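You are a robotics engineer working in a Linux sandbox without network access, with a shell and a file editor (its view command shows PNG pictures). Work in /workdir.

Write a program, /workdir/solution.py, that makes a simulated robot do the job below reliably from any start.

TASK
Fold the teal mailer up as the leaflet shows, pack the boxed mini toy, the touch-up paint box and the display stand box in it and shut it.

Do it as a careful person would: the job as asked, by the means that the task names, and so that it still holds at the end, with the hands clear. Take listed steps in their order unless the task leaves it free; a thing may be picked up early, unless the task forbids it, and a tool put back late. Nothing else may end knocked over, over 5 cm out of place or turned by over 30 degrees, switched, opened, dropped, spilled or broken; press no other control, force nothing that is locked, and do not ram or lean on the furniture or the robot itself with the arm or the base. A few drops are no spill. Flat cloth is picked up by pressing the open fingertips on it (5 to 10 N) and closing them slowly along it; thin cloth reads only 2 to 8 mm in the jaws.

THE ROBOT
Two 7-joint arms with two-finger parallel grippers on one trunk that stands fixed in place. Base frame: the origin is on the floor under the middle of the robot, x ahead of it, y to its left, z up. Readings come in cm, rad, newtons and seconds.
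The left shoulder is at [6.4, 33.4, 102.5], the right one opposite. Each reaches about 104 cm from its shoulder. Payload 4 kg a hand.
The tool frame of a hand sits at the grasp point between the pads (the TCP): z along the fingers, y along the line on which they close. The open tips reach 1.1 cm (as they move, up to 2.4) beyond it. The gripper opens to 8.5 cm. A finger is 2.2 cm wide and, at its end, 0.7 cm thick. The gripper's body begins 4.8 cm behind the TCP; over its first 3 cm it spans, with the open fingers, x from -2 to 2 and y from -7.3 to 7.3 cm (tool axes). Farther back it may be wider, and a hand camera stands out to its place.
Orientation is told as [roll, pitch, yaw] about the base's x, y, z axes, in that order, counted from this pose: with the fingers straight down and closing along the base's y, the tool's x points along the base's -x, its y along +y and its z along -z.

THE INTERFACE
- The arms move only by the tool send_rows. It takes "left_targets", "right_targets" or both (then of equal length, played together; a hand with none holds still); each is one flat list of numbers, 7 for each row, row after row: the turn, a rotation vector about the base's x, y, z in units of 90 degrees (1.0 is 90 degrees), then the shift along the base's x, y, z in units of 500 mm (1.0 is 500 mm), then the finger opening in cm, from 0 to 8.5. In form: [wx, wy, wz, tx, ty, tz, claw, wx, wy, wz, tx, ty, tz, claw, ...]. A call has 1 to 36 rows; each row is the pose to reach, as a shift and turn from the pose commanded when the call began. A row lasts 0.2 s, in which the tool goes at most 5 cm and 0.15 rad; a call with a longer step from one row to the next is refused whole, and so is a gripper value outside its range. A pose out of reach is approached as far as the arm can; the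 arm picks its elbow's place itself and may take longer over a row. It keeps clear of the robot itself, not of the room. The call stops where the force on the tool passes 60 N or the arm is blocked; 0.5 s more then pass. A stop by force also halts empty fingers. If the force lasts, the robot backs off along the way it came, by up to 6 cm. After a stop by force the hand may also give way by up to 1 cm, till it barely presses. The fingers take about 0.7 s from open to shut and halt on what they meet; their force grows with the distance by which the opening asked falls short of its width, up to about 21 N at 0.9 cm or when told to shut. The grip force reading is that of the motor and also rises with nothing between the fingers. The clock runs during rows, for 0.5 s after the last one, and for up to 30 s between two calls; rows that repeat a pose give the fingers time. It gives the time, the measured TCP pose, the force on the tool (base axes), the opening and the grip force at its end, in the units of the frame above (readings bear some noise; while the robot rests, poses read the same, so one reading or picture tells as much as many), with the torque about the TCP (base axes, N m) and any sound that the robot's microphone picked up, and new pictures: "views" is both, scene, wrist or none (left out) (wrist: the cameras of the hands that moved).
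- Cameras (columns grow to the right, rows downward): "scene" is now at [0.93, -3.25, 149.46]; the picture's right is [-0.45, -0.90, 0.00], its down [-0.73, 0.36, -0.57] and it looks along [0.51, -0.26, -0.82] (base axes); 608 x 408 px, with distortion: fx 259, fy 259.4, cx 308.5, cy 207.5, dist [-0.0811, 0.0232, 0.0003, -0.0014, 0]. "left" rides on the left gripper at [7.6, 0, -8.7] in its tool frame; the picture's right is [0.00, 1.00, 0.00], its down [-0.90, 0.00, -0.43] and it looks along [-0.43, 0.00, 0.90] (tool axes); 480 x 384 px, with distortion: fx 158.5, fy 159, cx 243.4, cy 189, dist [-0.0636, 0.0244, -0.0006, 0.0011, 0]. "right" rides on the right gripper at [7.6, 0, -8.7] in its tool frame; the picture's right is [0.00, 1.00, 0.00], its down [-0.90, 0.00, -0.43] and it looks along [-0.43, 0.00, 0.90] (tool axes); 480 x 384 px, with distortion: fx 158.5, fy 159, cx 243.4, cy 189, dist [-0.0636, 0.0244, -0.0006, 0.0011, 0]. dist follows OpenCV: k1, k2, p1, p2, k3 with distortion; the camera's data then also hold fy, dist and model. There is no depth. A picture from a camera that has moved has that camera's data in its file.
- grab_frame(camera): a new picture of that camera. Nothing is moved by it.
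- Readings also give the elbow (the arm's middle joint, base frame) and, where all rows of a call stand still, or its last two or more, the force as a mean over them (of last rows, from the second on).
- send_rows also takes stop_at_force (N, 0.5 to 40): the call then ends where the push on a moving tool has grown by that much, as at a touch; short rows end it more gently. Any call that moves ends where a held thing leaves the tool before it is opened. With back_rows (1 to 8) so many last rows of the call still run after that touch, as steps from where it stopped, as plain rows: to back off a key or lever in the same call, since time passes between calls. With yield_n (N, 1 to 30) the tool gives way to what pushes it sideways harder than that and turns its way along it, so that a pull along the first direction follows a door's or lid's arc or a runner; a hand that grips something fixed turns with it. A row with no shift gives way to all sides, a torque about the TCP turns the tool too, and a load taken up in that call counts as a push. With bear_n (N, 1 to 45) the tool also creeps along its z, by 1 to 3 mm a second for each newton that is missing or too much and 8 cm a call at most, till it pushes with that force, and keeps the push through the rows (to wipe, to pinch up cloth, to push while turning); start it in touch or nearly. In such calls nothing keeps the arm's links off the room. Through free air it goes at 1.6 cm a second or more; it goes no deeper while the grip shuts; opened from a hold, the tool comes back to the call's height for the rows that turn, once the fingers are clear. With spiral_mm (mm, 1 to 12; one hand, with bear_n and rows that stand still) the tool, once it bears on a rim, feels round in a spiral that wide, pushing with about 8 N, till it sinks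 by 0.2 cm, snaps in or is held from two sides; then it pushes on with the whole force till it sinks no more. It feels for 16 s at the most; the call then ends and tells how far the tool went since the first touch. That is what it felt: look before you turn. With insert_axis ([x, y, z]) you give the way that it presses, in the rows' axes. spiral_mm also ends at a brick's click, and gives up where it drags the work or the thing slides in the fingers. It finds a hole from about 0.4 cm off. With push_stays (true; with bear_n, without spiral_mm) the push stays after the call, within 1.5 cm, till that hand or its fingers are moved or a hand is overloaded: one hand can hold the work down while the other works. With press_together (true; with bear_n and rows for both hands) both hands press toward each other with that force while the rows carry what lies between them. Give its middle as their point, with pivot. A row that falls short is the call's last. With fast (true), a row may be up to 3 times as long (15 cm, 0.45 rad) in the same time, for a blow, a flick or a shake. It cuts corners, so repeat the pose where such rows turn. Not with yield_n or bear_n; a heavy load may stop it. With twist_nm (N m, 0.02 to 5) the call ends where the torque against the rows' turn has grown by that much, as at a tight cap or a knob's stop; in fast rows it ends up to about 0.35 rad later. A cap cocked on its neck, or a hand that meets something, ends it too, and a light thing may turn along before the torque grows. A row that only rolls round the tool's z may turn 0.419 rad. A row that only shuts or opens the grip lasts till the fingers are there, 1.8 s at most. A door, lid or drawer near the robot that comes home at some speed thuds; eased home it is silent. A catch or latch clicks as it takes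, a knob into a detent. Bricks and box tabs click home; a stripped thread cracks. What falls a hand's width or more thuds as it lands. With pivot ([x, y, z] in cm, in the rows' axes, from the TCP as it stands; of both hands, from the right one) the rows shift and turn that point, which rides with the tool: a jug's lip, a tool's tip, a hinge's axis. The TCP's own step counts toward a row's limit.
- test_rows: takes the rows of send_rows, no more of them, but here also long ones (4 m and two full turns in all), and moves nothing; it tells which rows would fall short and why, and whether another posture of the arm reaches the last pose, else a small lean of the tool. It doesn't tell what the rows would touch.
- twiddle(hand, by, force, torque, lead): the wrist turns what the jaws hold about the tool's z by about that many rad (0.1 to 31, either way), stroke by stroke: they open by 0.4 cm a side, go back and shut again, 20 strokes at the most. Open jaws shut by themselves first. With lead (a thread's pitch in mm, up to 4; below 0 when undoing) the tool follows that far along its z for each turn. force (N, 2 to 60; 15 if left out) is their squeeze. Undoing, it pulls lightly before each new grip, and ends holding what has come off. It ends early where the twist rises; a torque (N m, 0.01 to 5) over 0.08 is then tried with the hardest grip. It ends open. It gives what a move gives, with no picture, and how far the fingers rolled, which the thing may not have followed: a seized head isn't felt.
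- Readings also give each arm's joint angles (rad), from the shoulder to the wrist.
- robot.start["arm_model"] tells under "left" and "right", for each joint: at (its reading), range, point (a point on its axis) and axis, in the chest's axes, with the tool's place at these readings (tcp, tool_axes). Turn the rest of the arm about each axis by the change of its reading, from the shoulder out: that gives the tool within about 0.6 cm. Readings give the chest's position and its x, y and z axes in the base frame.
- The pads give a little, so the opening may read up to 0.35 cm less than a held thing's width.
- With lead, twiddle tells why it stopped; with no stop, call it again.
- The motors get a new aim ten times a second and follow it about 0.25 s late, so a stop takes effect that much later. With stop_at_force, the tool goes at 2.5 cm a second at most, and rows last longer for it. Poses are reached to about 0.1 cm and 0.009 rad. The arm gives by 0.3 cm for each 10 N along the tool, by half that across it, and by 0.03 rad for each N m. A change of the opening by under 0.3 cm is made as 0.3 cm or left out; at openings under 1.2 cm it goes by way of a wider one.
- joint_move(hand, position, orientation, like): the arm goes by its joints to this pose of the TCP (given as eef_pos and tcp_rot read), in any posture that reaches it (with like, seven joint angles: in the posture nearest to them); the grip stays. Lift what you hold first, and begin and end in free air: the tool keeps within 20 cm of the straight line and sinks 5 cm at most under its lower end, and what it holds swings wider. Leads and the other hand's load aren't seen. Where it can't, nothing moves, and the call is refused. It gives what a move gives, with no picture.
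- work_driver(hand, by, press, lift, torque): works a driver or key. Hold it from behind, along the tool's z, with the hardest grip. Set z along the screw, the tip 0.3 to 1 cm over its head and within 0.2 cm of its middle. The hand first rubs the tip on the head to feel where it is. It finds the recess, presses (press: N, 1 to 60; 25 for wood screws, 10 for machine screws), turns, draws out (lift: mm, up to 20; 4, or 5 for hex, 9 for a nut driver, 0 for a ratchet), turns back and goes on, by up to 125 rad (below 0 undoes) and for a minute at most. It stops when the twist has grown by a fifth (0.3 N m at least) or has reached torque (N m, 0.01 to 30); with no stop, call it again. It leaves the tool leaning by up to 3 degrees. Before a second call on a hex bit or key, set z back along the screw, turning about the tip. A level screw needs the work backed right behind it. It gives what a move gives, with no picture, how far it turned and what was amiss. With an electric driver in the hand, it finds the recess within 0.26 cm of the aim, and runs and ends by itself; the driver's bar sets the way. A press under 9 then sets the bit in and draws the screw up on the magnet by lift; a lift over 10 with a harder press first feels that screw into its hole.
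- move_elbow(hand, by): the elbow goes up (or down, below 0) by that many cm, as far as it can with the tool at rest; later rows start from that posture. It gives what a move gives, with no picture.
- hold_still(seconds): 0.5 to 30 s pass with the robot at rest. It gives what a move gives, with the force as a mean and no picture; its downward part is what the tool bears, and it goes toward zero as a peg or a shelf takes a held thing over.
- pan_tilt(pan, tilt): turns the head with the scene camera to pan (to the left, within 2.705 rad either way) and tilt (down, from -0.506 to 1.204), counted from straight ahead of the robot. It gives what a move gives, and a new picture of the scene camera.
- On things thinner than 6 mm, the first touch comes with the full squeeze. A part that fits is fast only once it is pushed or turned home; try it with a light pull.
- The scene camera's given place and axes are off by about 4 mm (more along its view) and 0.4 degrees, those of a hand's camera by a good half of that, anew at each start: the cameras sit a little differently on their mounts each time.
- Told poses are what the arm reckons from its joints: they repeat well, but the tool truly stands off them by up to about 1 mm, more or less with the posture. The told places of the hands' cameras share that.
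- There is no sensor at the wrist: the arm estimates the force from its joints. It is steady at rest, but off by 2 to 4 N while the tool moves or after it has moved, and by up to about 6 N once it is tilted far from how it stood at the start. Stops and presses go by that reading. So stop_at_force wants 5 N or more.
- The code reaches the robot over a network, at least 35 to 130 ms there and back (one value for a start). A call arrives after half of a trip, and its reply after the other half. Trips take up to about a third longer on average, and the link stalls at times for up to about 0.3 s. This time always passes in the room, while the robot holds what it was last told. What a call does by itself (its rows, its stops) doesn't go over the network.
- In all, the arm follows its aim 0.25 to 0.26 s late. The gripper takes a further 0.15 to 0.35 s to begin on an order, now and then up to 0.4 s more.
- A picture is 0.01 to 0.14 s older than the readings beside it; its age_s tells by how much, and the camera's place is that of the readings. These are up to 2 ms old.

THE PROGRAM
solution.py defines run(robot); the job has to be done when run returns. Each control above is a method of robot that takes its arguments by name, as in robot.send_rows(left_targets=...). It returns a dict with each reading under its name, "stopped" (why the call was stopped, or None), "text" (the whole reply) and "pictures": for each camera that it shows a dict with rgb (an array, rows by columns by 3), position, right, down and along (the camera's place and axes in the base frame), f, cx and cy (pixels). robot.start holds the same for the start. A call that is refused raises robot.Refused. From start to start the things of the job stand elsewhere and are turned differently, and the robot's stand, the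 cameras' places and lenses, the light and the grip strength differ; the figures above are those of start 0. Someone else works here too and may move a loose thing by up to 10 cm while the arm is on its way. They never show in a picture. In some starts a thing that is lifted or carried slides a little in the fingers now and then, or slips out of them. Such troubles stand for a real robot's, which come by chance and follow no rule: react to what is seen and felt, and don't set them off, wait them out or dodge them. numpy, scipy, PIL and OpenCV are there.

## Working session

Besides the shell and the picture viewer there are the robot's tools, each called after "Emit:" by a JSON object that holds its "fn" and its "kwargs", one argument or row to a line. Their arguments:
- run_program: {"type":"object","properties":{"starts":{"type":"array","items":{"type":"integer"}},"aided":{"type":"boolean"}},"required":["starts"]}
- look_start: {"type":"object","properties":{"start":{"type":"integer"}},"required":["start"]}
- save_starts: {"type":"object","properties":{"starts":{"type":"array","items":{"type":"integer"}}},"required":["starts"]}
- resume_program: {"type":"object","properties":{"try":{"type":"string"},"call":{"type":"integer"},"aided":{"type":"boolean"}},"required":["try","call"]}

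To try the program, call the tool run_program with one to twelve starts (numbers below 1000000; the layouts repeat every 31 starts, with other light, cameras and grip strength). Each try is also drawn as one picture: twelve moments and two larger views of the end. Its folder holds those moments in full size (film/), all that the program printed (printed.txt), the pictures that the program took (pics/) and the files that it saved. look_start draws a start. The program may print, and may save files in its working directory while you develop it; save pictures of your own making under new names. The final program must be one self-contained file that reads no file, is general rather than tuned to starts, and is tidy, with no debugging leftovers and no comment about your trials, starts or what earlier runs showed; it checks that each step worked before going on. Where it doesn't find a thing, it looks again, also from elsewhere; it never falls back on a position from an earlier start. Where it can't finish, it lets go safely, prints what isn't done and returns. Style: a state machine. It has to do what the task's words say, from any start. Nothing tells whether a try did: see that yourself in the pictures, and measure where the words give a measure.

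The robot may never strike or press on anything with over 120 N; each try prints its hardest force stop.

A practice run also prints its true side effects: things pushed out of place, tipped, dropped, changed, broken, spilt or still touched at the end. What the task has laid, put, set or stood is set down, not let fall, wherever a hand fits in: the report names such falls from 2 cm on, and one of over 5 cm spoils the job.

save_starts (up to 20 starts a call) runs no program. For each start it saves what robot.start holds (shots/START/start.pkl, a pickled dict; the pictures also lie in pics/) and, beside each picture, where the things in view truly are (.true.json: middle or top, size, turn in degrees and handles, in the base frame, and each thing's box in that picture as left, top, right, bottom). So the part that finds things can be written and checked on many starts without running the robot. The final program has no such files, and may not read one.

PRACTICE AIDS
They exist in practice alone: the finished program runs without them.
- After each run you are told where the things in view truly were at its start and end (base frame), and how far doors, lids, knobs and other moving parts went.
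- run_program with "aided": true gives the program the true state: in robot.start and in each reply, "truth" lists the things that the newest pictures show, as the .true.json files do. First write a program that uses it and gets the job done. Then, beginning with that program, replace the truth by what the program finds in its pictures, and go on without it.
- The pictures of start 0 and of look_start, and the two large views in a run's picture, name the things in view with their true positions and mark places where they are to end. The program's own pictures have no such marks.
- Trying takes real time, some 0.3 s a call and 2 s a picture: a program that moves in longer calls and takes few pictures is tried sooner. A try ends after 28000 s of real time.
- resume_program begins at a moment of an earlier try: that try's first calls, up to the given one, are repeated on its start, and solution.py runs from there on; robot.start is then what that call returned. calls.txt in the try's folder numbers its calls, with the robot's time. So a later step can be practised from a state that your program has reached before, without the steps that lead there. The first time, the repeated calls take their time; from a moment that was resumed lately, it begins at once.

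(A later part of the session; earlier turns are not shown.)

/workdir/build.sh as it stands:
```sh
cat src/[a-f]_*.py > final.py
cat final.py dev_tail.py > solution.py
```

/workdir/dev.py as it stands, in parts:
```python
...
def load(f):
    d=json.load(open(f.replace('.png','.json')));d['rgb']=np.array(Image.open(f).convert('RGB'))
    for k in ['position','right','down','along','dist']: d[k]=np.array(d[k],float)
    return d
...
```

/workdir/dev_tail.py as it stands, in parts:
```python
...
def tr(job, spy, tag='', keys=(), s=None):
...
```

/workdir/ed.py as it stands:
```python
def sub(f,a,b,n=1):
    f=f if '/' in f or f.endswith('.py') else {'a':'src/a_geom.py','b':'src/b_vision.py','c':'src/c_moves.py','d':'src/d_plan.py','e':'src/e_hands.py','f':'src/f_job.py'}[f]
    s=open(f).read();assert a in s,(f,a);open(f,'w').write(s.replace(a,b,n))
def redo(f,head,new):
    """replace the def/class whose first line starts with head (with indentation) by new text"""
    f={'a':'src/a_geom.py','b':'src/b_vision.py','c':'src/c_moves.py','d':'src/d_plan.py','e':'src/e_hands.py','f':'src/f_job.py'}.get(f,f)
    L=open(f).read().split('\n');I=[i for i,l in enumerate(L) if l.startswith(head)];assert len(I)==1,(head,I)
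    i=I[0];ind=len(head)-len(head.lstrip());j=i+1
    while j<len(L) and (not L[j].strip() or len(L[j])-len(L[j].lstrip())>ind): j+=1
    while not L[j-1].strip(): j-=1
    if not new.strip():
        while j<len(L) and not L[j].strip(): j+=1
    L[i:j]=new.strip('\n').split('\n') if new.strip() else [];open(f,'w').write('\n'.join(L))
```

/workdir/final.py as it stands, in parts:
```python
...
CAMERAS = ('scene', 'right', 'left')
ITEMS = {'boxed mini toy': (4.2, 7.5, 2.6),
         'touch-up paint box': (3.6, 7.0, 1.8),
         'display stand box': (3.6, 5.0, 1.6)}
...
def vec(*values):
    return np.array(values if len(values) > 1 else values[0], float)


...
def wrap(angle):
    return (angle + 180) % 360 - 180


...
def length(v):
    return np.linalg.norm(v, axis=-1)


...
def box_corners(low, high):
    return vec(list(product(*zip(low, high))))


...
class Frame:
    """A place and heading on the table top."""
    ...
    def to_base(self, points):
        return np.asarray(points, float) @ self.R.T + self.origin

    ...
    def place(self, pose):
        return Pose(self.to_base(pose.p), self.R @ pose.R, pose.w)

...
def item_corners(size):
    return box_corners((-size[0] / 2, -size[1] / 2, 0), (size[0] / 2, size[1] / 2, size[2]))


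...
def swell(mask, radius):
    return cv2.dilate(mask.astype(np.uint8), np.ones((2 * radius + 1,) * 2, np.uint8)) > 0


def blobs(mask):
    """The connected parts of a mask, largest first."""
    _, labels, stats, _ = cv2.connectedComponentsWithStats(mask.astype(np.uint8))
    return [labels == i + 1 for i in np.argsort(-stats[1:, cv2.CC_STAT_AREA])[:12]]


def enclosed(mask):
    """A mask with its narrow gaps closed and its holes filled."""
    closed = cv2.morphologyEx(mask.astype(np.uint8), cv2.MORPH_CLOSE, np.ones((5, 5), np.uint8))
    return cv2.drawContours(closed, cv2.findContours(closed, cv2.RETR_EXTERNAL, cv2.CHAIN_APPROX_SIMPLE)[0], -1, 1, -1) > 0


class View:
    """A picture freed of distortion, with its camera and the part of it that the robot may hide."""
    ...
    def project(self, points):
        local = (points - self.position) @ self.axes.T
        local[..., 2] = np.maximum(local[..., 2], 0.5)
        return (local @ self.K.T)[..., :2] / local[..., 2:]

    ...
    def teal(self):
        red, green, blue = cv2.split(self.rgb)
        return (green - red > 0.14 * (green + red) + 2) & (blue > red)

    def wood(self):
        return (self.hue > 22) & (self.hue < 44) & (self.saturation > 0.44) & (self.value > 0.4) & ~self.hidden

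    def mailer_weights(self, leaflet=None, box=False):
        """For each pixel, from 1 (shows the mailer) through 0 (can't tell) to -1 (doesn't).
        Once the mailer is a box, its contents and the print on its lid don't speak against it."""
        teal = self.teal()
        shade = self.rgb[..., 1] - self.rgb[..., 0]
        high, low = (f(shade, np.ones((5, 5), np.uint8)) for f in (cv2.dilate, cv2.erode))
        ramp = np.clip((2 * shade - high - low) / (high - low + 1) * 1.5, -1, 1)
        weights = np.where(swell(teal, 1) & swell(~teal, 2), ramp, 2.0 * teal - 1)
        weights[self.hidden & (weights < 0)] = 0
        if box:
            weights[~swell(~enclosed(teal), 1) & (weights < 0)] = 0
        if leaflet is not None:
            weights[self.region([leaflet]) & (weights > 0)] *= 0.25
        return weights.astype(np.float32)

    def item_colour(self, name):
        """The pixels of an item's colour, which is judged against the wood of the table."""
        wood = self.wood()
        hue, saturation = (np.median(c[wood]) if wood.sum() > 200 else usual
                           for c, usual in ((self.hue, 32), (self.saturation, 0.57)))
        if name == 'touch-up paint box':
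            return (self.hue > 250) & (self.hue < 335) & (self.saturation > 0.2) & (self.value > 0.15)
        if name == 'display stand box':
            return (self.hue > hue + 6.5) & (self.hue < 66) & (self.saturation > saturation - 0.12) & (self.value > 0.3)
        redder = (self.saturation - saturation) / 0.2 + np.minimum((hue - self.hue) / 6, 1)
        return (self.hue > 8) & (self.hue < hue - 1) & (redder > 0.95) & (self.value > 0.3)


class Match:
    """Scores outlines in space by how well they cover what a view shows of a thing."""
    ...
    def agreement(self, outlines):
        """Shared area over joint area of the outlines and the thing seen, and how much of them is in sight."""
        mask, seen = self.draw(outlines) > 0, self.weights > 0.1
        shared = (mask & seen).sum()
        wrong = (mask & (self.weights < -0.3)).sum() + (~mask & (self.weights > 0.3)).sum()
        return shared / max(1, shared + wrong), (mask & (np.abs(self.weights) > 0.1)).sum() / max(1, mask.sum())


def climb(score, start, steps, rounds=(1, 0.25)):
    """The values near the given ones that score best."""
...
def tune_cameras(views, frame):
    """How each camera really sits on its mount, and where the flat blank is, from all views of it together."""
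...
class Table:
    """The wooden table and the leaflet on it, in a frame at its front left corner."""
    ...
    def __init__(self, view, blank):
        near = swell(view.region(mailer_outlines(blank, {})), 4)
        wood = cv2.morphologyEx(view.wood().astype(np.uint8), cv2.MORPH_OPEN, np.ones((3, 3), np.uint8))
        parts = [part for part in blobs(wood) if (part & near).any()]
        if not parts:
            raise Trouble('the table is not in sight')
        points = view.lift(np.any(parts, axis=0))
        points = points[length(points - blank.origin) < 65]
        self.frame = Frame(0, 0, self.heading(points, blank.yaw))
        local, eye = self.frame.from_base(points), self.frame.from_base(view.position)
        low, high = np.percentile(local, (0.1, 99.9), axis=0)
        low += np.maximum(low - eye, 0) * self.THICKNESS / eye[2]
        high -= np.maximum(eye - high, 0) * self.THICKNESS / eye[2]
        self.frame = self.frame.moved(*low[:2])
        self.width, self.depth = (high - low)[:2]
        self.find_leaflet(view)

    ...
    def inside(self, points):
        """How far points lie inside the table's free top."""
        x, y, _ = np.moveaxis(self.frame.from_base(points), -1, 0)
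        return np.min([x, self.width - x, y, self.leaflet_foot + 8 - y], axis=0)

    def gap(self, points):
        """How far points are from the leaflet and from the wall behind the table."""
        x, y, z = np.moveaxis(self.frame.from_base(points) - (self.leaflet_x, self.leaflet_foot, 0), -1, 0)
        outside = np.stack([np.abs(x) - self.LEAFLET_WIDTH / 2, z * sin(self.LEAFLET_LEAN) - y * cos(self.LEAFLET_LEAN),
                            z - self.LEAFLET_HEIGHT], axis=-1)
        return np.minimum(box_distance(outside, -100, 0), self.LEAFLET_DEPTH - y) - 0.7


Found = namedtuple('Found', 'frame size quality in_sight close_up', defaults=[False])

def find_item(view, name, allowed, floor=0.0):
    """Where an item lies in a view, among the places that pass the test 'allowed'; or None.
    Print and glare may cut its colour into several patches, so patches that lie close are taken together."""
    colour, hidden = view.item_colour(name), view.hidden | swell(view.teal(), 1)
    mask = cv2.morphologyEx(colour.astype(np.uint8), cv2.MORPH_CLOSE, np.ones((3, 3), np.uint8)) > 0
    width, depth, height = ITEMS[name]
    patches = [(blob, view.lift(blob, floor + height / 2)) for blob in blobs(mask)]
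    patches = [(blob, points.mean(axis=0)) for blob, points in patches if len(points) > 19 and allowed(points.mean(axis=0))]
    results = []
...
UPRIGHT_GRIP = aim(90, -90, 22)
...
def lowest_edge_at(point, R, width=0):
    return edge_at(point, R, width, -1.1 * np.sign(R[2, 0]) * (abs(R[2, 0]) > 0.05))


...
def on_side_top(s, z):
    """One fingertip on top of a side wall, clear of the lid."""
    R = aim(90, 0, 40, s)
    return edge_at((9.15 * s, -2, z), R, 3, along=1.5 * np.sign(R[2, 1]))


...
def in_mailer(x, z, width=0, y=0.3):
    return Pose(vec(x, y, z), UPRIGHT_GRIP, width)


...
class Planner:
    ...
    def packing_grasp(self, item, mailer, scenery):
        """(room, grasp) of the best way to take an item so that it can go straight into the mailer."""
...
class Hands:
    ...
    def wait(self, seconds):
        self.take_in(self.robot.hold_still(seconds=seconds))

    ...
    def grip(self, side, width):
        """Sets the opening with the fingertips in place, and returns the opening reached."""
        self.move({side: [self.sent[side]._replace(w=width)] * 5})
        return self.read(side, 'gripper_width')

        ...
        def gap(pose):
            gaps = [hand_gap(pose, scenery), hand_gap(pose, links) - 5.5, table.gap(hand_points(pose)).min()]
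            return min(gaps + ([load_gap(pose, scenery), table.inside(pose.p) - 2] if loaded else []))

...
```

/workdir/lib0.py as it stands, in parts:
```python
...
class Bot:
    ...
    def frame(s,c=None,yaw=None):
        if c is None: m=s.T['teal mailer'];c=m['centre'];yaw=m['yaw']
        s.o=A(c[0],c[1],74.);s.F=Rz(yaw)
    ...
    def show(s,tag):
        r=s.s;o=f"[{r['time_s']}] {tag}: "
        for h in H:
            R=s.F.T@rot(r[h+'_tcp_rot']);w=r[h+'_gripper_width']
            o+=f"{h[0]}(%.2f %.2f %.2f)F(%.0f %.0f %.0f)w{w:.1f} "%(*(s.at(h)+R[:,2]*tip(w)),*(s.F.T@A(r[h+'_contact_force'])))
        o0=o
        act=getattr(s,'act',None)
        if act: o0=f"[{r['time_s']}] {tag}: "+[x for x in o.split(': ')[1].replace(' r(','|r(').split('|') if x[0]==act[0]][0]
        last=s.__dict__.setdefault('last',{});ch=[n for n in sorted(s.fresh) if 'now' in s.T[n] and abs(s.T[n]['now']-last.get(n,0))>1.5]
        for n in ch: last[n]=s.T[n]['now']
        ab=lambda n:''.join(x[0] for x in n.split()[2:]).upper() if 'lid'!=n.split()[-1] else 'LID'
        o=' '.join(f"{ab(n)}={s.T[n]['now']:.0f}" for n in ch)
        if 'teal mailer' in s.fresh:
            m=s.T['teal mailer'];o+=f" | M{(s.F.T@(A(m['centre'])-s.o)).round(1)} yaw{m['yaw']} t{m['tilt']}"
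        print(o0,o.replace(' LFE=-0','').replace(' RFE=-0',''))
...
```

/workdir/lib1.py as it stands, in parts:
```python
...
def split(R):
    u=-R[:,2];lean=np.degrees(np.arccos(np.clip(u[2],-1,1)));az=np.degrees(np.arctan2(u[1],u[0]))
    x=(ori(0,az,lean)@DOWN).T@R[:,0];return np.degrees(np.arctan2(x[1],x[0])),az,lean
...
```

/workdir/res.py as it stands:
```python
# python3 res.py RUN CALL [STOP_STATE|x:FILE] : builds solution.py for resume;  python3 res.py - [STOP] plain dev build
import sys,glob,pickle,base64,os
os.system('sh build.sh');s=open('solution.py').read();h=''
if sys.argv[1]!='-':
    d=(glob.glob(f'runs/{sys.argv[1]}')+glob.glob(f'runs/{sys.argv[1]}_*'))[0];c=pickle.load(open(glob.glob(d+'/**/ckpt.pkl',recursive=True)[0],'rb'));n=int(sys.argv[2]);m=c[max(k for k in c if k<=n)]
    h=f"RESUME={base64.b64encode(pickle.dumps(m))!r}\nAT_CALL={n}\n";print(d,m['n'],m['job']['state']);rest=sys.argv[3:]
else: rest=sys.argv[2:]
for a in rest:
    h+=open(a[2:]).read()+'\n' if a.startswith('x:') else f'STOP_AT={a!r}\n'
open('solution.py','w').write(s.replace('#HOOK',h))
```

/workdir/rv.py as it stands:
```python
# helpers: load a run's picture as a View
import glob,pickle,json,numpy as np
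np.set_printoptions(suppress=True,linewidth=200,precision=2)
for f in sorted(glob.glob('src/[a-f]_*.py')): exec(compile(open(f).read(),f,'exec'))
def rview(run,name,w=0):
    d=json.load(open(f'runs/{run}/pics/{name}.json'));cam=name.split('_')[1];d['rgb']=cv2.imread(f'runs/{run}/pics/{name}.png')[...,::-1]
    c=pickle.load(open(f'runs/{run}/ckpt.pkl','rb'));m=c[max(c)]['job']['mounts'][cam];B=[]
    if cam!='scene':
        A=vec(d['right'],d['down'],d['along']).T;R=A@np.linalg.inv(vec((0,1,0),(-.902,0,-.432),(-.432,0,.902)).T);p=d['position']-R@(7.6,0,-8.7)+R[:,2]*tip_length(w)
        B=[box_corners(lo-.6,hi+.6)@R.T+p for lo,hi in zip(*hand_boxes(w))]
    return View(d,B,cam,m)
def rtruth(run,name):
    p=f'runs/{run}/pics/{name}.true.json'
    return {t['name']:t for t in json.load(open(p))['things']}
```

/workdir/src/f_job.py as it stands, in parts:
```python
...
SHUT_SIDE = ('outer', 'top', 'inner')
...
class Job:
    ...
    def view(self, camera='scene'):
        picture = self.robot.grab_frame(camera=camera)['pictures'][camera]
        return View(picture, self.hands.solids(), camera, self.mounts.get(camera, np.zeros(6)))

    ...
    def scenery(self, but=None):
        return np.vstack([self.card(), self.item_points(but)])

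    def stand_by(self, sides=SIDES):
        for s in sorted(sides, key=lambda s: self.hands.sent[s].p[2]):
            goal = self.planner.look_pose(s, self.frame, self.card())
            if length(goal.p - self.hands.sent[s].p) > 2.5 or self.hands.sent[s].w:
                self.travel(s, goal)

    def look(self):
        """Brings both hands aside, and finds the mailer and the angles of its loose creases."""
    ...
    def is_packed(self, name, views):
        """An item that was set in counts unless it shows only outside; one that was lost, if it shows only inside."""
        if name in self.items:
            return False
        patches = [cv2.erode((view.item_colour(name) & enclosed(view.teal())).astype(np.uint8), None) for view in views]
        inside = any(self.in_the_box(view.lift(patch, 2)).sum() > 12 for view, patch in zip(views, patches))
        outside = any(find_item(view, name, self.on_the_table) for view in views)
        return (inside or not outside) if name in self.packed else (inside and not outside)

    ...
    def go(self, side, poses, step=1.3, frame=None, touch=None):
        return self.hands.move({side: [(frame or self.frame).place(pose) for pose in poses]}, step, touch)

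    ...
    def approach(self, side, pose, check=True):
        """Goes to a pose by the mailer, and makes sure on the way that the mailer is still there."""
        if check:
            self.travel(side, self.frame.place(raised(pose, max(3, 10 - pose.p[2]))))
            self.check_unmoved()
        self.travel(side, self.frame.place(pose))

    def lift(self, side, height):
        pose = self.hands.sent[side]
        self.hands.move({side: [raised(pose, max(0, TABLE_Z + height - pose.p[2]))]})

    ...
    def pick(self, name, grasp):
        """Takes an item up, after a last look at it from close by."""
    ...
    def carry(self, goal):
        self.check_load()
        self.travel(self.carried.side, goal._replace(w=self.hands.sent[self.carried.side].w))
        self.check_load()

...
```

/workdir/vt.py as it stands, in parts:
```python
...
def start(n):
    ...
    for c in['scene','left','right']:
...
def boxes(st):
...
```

View /workdir/tmp/a.png

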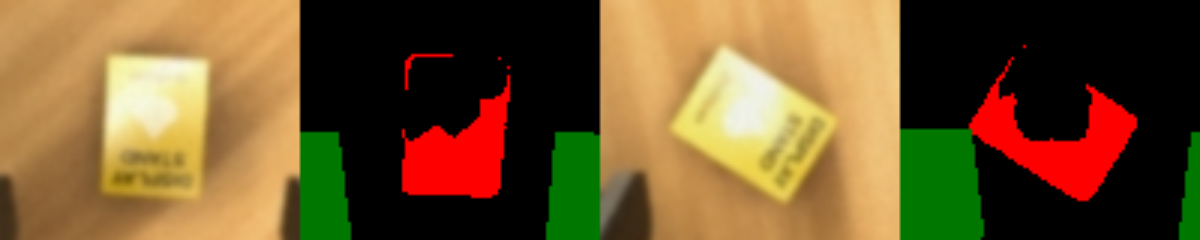

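```bash
cd /workdir && ls runs/044_start4/pics | grep -c true; ls runs/044_start4 ; cat > x3.py <<'E'
def experiment(job, spy):
    for s, how in ((1, 'edge'), (-1, 'flat')):
        K = [(k, s) for k in SHUT_SIDE]
        T = lambda tag: tr(job, spy, tag, K, s)
        if how == 'edge':
            P = lambda z, x=8.85: on_side_top(s, z)._replace(p=on_side_top(s, z).p + ((x - 9.15) * s, 2, 0))
            job.approach(s, P(8), False); job.go(s, [P(6.0)], .5); T('e6.0')
            job.hands.wait(3); T('3s'); job.hands.wait(6); T('9s')
            job.go(s, [P(5.3)], .5); T('e5.3'); job.hands.wait(3); T('3s'); job.hands.wait(6); T('9s')
        else:
            P = lambda z, x: lowest_edge_at((x * s, 0, z), UPRIGHT_GRIP)
            job.approach(s, P(8, 8.3), False); job.go(s, [P(6.0, 8.3)], .5); T('f6.0')
            job.hands.wait(3); T('3s'); job.hands.wait(6); T('9s')
            job.go(s, [P(5.3, 8.3)], .5); T('f5.3'); job.hands.wait(3); T('3s'); job.hands.wait(6); T('9s')
        job.lift(s, 12); T('up'); job.stand_by([s])
    # deliberate drop into the box, to learn what the report says of it
    name = 'boxed mini toy'
    grasp = job.planner.packing_grasp(job.items[name], job.frame, job.scenery(name))[1]; s = grasp.side
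    job.pick(name, grasp); job.carry(job.frame.place(in_mailer(16 * s, 4.5, y=-1)))
    w = job.hands.sent[s].w
    job.go(s, [in_mailer(x, 8.9, w) for x in (15 * s, 5 * s)], 2); job.hands.grip(s, 6.5); job.carried = None
    job.lift(s, 14); job.look()
E
python3 res.py 044_start4 213 x:x3.py
```

```text
0
calls.txt
ckpt.pkl
film
film.png
joints.pkl
log.txt
pics
printed.txt
solution.py
runs/044_start4 213 side walls
```

Emit:
{"fn": "resume_program", "kwargs": {
  "try": "runs/044_start4",
  "call": 213,
  "aided": true
}}

```text
start 4: the program ran to its end; ended at 613 s after 45 calls; force stops 0; side effects: order toy broken; order toy was dropped, not set down; boxed mini toy was let fall 6 cm into its place; picture: runs/045_start4/film.png
truly, at the start (base frame, cm): teal mailer middle [53.2, -8.2, 74.1], turned -42.0 degrees; boxed mini toy middle [55.3, 23.3, 75.3], turned 146.0 degrees; teal mailer inside top [53.5, -7.9, 74.3], turned -42.0 degrees; touch-up paint box middle [88.6, -17.1, 74.9], turned -111.0 degrees; display stand box middle [72.8, -29.2, 74.8], turned 90.0 degrees; teal mailer right front ear middle [55.9, -22.9, 74.1], turned to -0.0 degrees (shut 90.0, open 0.0); teal mailer front wall middle [47.0, -15.2, 74.1], turned to 0.0 degrees (shut 90.0, open 0.0); teal mailer left back ear middle [50.5, 6.4, 74.1], turned to 0.0 degrees (shut 90.0, open 0.0); teal mailer left inner wall middle [38.7, 4.7, 74.1], turned to 0.0 degrees (shut 90.0, open 0.0); teal mailer left wall top middle [41.2, 2.4, 74.1], turned to 0.0 degrees (shut 90.0, open 0.0); teal mailer left outer wall middle [43.8, 0.1, 74.1], turned to 0.0 degrees (shut 90.0, open 0.0); teal mailer left lid wing middle [57.6, 12.6, 74.1], turned to 0.0 degrees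 (shut 90.0, open 0.0); teal mailer right outer wall middle [62.5, -16.5, 74.1], turned to 0.0 degrees (shut 90.0, open 0.0); teal mailer right wall top middle [65.2, -18.8, 74.1], turned to 0.0 degrees (shut 90.0, open 0.0); teal mailer right inner wall middle [67.7, -21.1, 74.1], turned to 0.0 degrees (shut 90.0, open 0.0); teal mailer left front ear middle [38.3, -7.3, 74.1], turned to -0.0 degrees (shut 90.0, open 0.0)
truly, at the end (base frame, cm): teal mailer middle [50.4, -10.0, 74.1], turned -75.0 degrees; boxed mini toy middle [49.7, -5.0, 75.6], turned -75.0 degrees; teal mailer inside top [50.8, -9.9, 74.3], turned -75.0 degrees; touch-up paint box middle [81.4, -16.2, 74.9], turned -77.0 degrees; display stand box middle [72.8, -29.2, 74.8], turned 90.0 degrees; teal mailer left lid wing middle [53.5, 1.8, 86.5], turned to 1.4 degrees (shut 90.0, open 0.0); teal mailer left wall top middle [48.0, -1.3, 80.5], turned to 89.2 degrees (shut 90.0, open 0.0); teal mailer right wall top middle [52.8, -18.7, 80.4], turned to 92.9 degrees (shut 90.0, open 0.0); teal mailer left outer wall middle [47.9, -1.0, 77.3], turned to 89.6 degrees (shut 90.0, open 0.0); teal mailer left inner wall middle [48.1, -1.7, 77.4], turned to 90.2 degrees (shut 90.0, open 0.0); teal mailer right lid wing middle [59.1, -18.6, 86.5], turned to 1.3 degrees (shut 90.0, open 0.0); teal mailer tuck flap middle [56.4, -8.4, 95.2], turned to 0.0 degrees (shut 90.0, open 0.0); teal mailer right outer wall middle [52.9, -19.0, 77.3], turned to 89.6 degrees (shut 90.0, open 0.0); teal mailer right inner wall middle [52.7, -18.4, 77.3], turned to 86.4 degrees (shut 90.0, open 0.0); teal mailer lid middle [56.4, -8.4, 86.4], turned to 0.6 degrees (shut 90.0, open 0.0); teal mailer front wall middle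 [44.5, -11.6, 77.3], turned to 89.9 degrees (shut 90.0, open 0.0)
truly, parts that move: teal mailer right front ear turns from 90 (shut) to 0 (open) degrees: -0 at the start, -23.2 to 151.5 on the way, 89.5 at the end; teal mailer front wall turns from 90 (shut) to 0 (open) degrees: 0 at the start, 0 to 144.7 on the way, 89.9 at the end; teal mailer left back ear turns from 90 (shut) to 0 (open) degrees: 0 at the start, -39 to 140.9 on the way, 89.5 at the end; teal mailer left inner wall turns from 90 (shut) to 0 (open) degrees: 0 at the start, 0 to 110.7 on the way, 90.2 at the end; teal mailer left wall top turns from 90 (shut) to 0 (open) degrees: 0 at the start, -0.2 to 90.3 on the way, 89.2 at the end; teal mailer left outer wall turns from 90 (shut) to 0 (open) degrees: 0 at the start, 0 to 90.4 on the way, 89.6 at the end; teal mailer left lid wing turns from 90 (shut) to 0 (open) degrees: 0 at the start, 0 to 1.5 on the way, 1.4 at the end; teal mailer right outer wall turns from 90 (shut) to 0 (open) degrees: 0 at the start, 0 to 90.4 on the way, 89.6 at the end
e6.0     216 d[0.0 -0.0]0.1 oR=90.4 tR=80.4 iR=98.9 tip[8.58 0.36] F[-1 -2 11] w3.08 clicks4
3s       218 d[0.0 -0.0]0.1 oR=90.4 tR=80.4 iR=98.8 tip[8.57 0.36] F[-1 -2 12] w3.08 clicks4
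9s       220 d[0.0 -0.0]0.1 oR=90.4 tR=80.4 iR=98.8 tip[8.57 0.36] F[-1 -2 12] w3.08 clicks4
e5.3     222 d[0.0 -0.0]0.1 oR=90.4 tR=94.1 iR=86.3 tip[8.69 0.20] F[-0 -4 23] w3.17 clicks4
3s       224 d[0.0 -0.0]0.1 oR=90.4 tR=94.1 iR=86.3 tip[8.69 0.20] F[-0 -3 23] w3.17 clicks4
9s       226 d[0.0 -0.0]0.1 oR=90.4 tR=94.1 iR=86.3 tip[8.69 0.20] F[-0 -3 23] w3.17 clicks4
up       228 d[0.1 -0.1]0.1 oR=89.6 tR=93.0 iR=86.4 tip[8.59 0.23] F[-1 -0 -1] w2.99 clicks4
f6.0     232 d[0.1 -0.1]0.1 oL=90.4 tL=79.9 iL=99.4 tip[8.58 0.36] F[1 -0 9] w0.00 clicks4
3s       234 d[0.1 -0.1]0.1 oL=90.4 tL=79.9 iL=99.4 tip[8.58 0.36] F[2 0 8] w0.00 clicks4
9s       236 d[0.1 -0.1]0.1 oL=90.4 tL=79.9 iL=99.4 tip[8.58 0.36] F[2 0 8] w0.00 clicks4
f5.3     238 d[0.1 -0.1]0.1 oL=90.4 tL=86.1 iL=94.3 tip[8.69 0.30] F[-2 -2 18] w0.00 clicks4
3s       240 d[0.1 -0.1]0.1 oL=90.4 tL=88.7 iL=91.7 tip[8.69 0.27] F[-1 -2 18] w0.00 clicks4
9s       242 d[0.1 -0.1]0.1 oL=90.4 tL=90.3 iL=90.1 tip[8.69 0.25] F[-1 -2 18] w0.00 clicks4
up       244 d[0.0 -0.0]0.1 oL=89.6 tL=89.2 iL=90.2 tip[8.59 0.27] F[0 -1 -1] w0.00 clicks4
```

```bash
cd /workdir
cat > t.py <<'E'
from rv import *
v=rview('044_start4','324_right',7);c=v.project(vec(72.8,-29.2,75)).astype(int)
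w=v.wood();print([np.median(x[w]) for x in (v.hue,v.saturation,v.value)])
sl=np.s_[c[1]-36:c[1]+4:4,c[0]-24:c[0]+28:4]
print(np.round(v.hue[sl]).astype(int));print(np.round(v.saturation[sl]*100).astype(int));print(np.round(v.value[sl]*100).astype(int))
# contact sheet of all close-ups
import os
S=[]
for r in sorted(glob.glob('runs/04[34]_start*')):
    r=r[5:];N=sorted(x[:-4] for x in os.listdir(f'runs/{r}/pics') if x.endswith('.png'));k=0
    for nm in N:
        n,cam=nm.split('_');n=int(n)
        if cam!='scene' and n and not (f'{n-1-(cam=="left"):03d}_scene' in N and (cam=='right' and f'{n+1:03d}_left' in N or cam=='left' and f'{n-1:03d}_right' in N)):
            k+=1
            if r=='044_start4' and k>3: continue
            S.append((r,nm))
print(len(S));pickle.dump(S,open('tmp/closeups.pkl','wb'))
T=[cv2.resize(cv2.imread(f'runs/{r}/pics/{nm}.png')[110:260,160:330],(136,120)) for r,nm in S];T+=[T[0]*0]*(-len(T)%9)
cv2.imwrite('tmp/a.png',np.vstack([np.hstack(T[i:i+9]) for i in range(0,len(T),9)]))
E
python3 t.py
```

```text
[np.float32(34.455338), np.float32(0.56175244), np.float32(0.9279908)]
[[33 34 33 33 34 34 34 34 33 33 33 33 33]
 [33 33 33 34 34 34 33 33 32 33 33 33 33]
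 [34 34 33 34 33 33 32 33 33 33 32 33 33]
 [34 34 33 35 34 34 33 33 33 32 33 33 33]
 [34 34 38 52 55 56 53 46 43 46 48 36 32]
 [34 33 39 57 57 54 55 56 57 58 58 36 33]
 [33 33 38 58 59 59 59 56 56 55 55 37 32]
 [33 32 38 59 60 65 61 56 51 51 52 37 32]
 [33 32 37 60 60 57 58 52 50 48 48 36 31]
 [33 31 39 56 53 49 50 48 47 47 47 34 31]]
[[56 57 56 55 54 54 54 54 57 58 59 59 58]
 [56 56 54 53 53 54 55 57 57 58 59 59 57]
 [58 55 54 54 54 55 57 57 57 58 57 57 58]
 [55 55 55 57 58 59 60 60 58 58 57 58 58]
 [55 56 57 39 33 31 27 22 17 23 34 56 60]
 [55 57 57 33 29 24 17 13 15 21 27 56 58]
 [58 57 56 30 21 16 17 23 31 35 37 58 55]
 [58 59 54 21 14 14 14 24 40 44 45 59 58]
 [57 58 50 15 16 11 15 17 30 50 52 63 58]
 [57 59 47 21 32 31 21 24 45 58 56 63 59]]
[[79 79 80 83 86 87 87 87 84 84 84 85 86]
 [78 79 83 85 86 85 85 81 81 82 83 84 87]
 [77 81 82 81 80 78 75 73 76 78 81 84 85]
 [81 81 79 74 67 61 62 64 67 71 77 81 83]
 [79 77 74 97 96 96 96 96 93 93 91 80 76]
 [79 73 68 97 96 94 95 96 96 97 96 72 73]
 [76 71 66 96 97 97 97 97 96 96 97 67 71]
 [73 65 65 97 97 98 97 97 96 97 97 66 64]
 [71 63 66 97 96 97 96 97 97 96 96 60 60]
 [68 59 68 97 97 96 97 96 95 94 94 56 58]]
33
```

View /workdir/tmp/a.png

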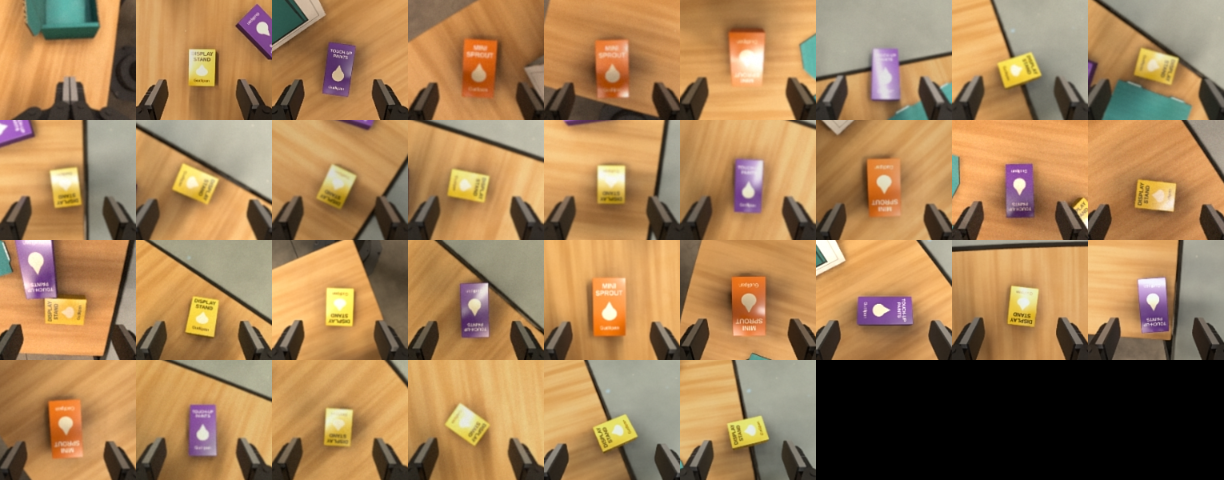

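```bash
cd /workdir && python3 - <<'E'
from ed import *
redo('b','    def item_colour(','''
    def wood_colour(self):
        wood = self.wood()
        return (np.median(self.hue[wood]), np.median(self.saturation[wood])) if wood.sum() > 200 else (32, 0.57)

    def glare(self):
        return (self.value > 0.85) & (self.saturation < self.wood_colour()[1] - 0.1)

    def item_colour(self, name):
        """The pixels of an item's colour, which is judged against the wood of the table."""
        hue, saturation = self.wood_colour()
        if name == 'touch-up paint box':
            return (self.hue > 250) & (self.hue < 335) & (self.saturation > 0.2) & (self.value > 0.15)
        if name == 'display stand box':
            return (self.hue > hue + 6.5) & (self.hue < 66) & (self.saturation > saturation - 0.12) & (self.value > 0.3)
        redder = (self.saturation - saturation) / 0.2 + np.minimum((hue - self.hue) / 6, 1)
        return (self.hue > 8) & (self.hue < hue - 1) & (redder > 0.95) & (self.value > 0.3)
''')
sub('b','''def enclosed(mask):
    """A mask with its narrow gaps closed and its holes filled."""
    closed = cv2.morphologyEx(mask.astype(np.uint8), cv2.MORPH_CLOSE, np.ones((5, 5), np.uint8))
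    return cv2.drawContours(closed, cv2.findContours(closed, cv2.RETR_EXTERNAL, cv2.CHAIN_APPROX_SIMPLE)[0], -1, 1, -1) > 0
''','''def shrink(mask, radius):
    return ~swell(~mask, radius)


def enclosed(mask):
    """A mask with its narrow gaps closed and its holes filled."""
    closed = shrink(swell(mask, 2), 2).astype(np.uint8)
    rims = cv2.findContours(closed, cv2.RETR_EXTERNAL, cv2.CHAIN_APPROX_SIMPLE)[0]
    return cv2.drawContours(closed, rims, -1, 1, cv2.FILLED) > 0
''')
sub('b',"weights[~swell(~enclosed(teal), 1) & (weights < 0)] = 0","weights[shrink(enclosed(teal), 1) & (weights < 0)] = 0")
sub('b',"wood = cv2.morphologyEx(view.wood().astype(np.uint8), cv2.MORPH_OPEN, np.ones((3, 3), np.uint8))","wood = swell(shrink(view.wood(), 1), 1)")
sub('f',"cv2.erode((view.item_colour(name) & enclosed(view.teal())).astype(np.uint8), None)","shrink(view.item_colour(name) & enclosed(view.teal()), 1)")
redo('b','def find_item(','''
def item_patches(view, name, allowed, height):
    """The parts of a view that may show an item. Print and glare cut its colour up, so patches that lie
    close are taken together, both without and with the pale spots that touch them."""
    colour = shrink(swell(view.item_colour(name), 1), 1)
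    labels = cv2.connectedComponents((colour | view.glare()).astype(np.uint8))[1]
    patches = [(patch, view.lift(patch, height)) for patch in blobs(colour)]
    patches = [(patch, points.mean(axis=0)) for patch, points in patches if len(points) > 15]
    patches = [(patch, middle) for patch, middle in patches if allowed(middle)]
    for first, middle in patches:
        joined = np.any([patch for patch, other in patches
                         if length(other - middle) < 0.55 * ITEMS[name][1] and patch.sum() > 0.12 * first.sum()], axis=0)
        grown = np.isin(labels, labels[joined])
        yield from [joined, grown] if 1.03 < grown.sum() / joined.sum() < 5 else [joined]


def find_item(view, name, allowed, floor=0.0):
    """Where an item lies in a view, flat or on its side, among the places that pass the test 'allowed'; or None."""
    (width, depth, height), hidden, results = ITEMS[name], view.hidden | swell(view.teal(), 1), []
    for patch in item_patches(view, name, allowed, floor + height / 2):
        x, y, _ = view.lift(patch, floor + height / 2).mean(axis=0)
        solid = np.zeros(patch.shape, np.uint8)
        cv2.fillConvexPoly(solid, cv2.convexHull(cv2.findNonZero(patch.astype(np.uint8))), 1)
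        weights = cv2.GaussianBlur(np.where(hidden, solid, 2.0 * solid - 1).astype(np.float32), (0, 0), 0.7)
        match = Match(view, weights, Frame(x, y, 0).to_base(box_corners((-8, -8, 0), (8, 8, 6))), 3)
        for size, doubt in (((width, depth, height), 1), ((height, depth, width), 0.85)):
            corners = item_corners(size) + (0, 0, floor)

            def outline(values):
                blur = np.clip(values[3], -0.15, 0.35) * np.sign(corners - corners.mean(axis=0))
                return [Frame(*values[:3]).to_base(corners + blur)]

            def score(values):
                return match.score(outline(values))
            best = climb(score, max(((x, y, yaw, 0.1) for yaw in range(0, 180, 10)), key=score), (0.6, 0.6, 10, 0.15))
            fit, in_sight = match.agreement(outline(best))
            results.append(Found(Frame(*best[:3]), size, fit * doubt, in_sight))
    best = max(results, key=lambda found: found.quality * found.in_sight, default=None)
    return best if best and best.quality > 0.55 else None
''')
E
cat > t.py <<'E'
from rv import *
S=pickle.load(open('tmp/closeups.pkl','rb'))[1:];T=[]
for r,nm in S:
    v=rview(r,nm,7.2);m=np.zeros(v.value.shape,bool);m[185,243]=1;c=v.lift(m,1)[0];best=None
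    for k in ITEMS:
        f=find_item(v,k,lambda p:length(p-c)<5)
        if f and (not best or f.quality>best.quality): best=f
    img=v.rgb.astype(np.uint8).copy();img=cv2.resize(img[110:260,160:330],(340,300))
    if best:
        P=(v.project(best.frame.to_base(item_corners(best.size)))-(160,110))*2+.5;cv2.polylines(img,[cv2.convexHull(np.round(P).astype(np.int32))],True,(0,0,255),2)
        cv2.putText(img,'%.2f %.2f'%(best.quality,best.in_sight),(5,40),0,1.3,(0,0,0),3)
    T.append(cv2.resize(img,(136,120),interpolation=cv2.INTER_AREA))
T+=[T[0]*0]*(-len(T)%8)
cv2.imwrite('tmp/a.png',np.vstack([np.hstack(T[i:i+8]) for i in range(0,len(T),8)])[...,::-1])
E
python3 t.py
cat > vt2.py <<'E'
from rv import *
import vt
E=[]
for n in range(31):
    st,T=vt.start(n);V=[View(st['pictures'][c],vt.boxes(st),c) for c in CAMERAS];m=T['teal mailer'];fr=Frame(*m['centre'][:2],m['yaw']);tune_cameras(V,fr);tb=Table(V[0],fr);o=''
    for k in ITEMS:
        t=T.get(k);r=find_item(V[0],k,lambda p:tb.inside(p)>-25 and tb.gap(p)>0)
        if not t: continue
        if r is None: o+=f' {k[:7]} none';continue
        d=length(r.frame.origin[:2]-t['centre'][:2]);a=abs(wrap(2*(r.frame.yaw-t['yaw']))/2)
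        if r.in_sight>.85: E.append((d,a))
        if d>1 or a>10 or r.size!=ITEMS[k]: o+=f' {k[:7]} d{d:.1f} a{a:.0f} q{r.quality:.2f}/{r.in_sight:.2f} {r.size!=ITEMS[k]}'
    if o: print(n,o)
print(len(E),np.percentile(E,(50,90,100),axis=0))
E
OMP_NUM_THREADS=1 python3 vt2.py
```

```text
0  display d0.4 a12 q0.95/0.99 False
5  display d0.4 a33 q0.94/0.97 False
7  touch-u d1.2 a42 q0.98/0.33 False
12  display d1.3 a14 q1.00/0.77 False
20  boxed m d1.3 a61 q0.84/0.93 False
21  boxed m d1.9 a18 q1.00/0.48 False
27  display d0.9 a11 q1.00/0.72 False
86 [[ 0.37  1.6 ]
 [ 0.58  5.7 ]
 [ 1.32 60.9 ]]
```

View /workdir/tmp/a.png

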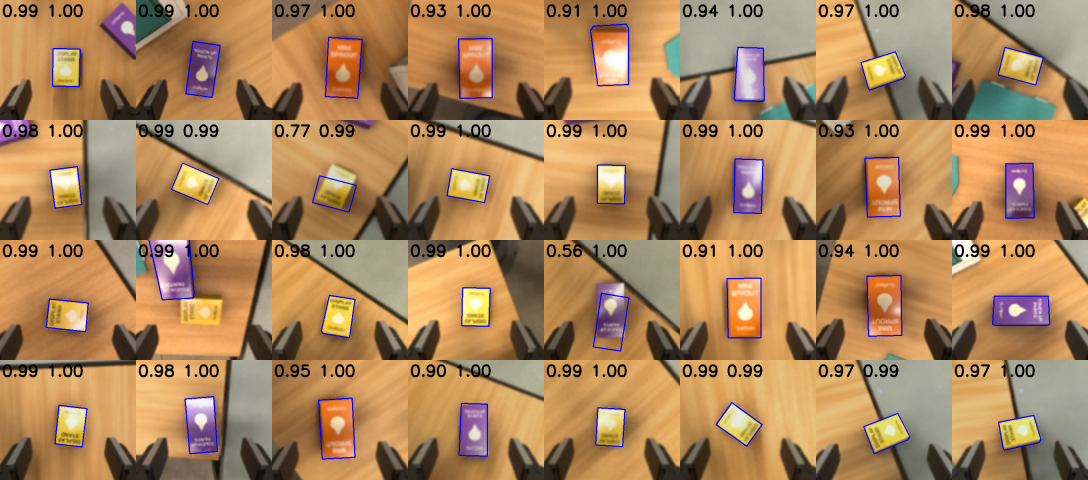

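```bash
cd /workdir && python3 - <<'E'
from ed import *
redo('b','    def glare(','')
sub('b',"    labels = cv2.connectedComponents((colour | view.glare()).astype(np.uint8))[1]\n",
"""    pale = (view.saturation < view.wood_colour()[1] - 0.1) & ~view.teal()
    labellings = [cv2.connectedComponents((colour | (pale & (view.value > least))).astype(np.uint8))[1]
                  for least in (0.85, 0.7, 0.4)]
""")
sub('b',"""        joined = np.any([patch for patch, other in patches
                         if length(other - middle) < 0.55 * ITEMS[name][1] and patch.sum() > 0.12 * first.sum()], axis=0)
        grown = np.isin(labels, labels[joined])
        yield from [joined, grown] if 1.03 < grown.sum() / joined.sum() < 5 else [joined]
""","""        joined = np.any([patch for patch, other in patches
                         if length(other - middle) < 0.55 * ITEMS[name][1] and patch.sum() > 0.12 * first.sum()], axis=0)
        yield joined
        for labels in labellings:
            grown = np.isin(labels, labels[joined])
            if 1.03 < grown.sum() / joined.sum() < 4:
                joined = grown
                yield joined
""")
E
python3 t.py;OMP_NUM_THREADS=1 python3 vt2.py
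```

```text
0  touch-u d0.5 a14 q0.93/0.97 False display d0.4 a12 q0.95/0.99 False
6  touch-u d1.1 a2 q0.98/0.98 False
8  touch-u d0.3 a15 q0.94/0.98 False
12  display d1.3 a14 q1.00/0.77 False
20  boxed m d1.3 a61 q0.84/0.93 False
21  boxed m d1.9 a18 q1.00/0.48 False
26  touch-u d1.1 a0 q0.99/0.98 False
27  display d0.9 a11 q1.00/0.72 False
87 [[ 0.4   1.58]
 [ 0.78  6.17]
 [ 1.32 60.9 ]]
```

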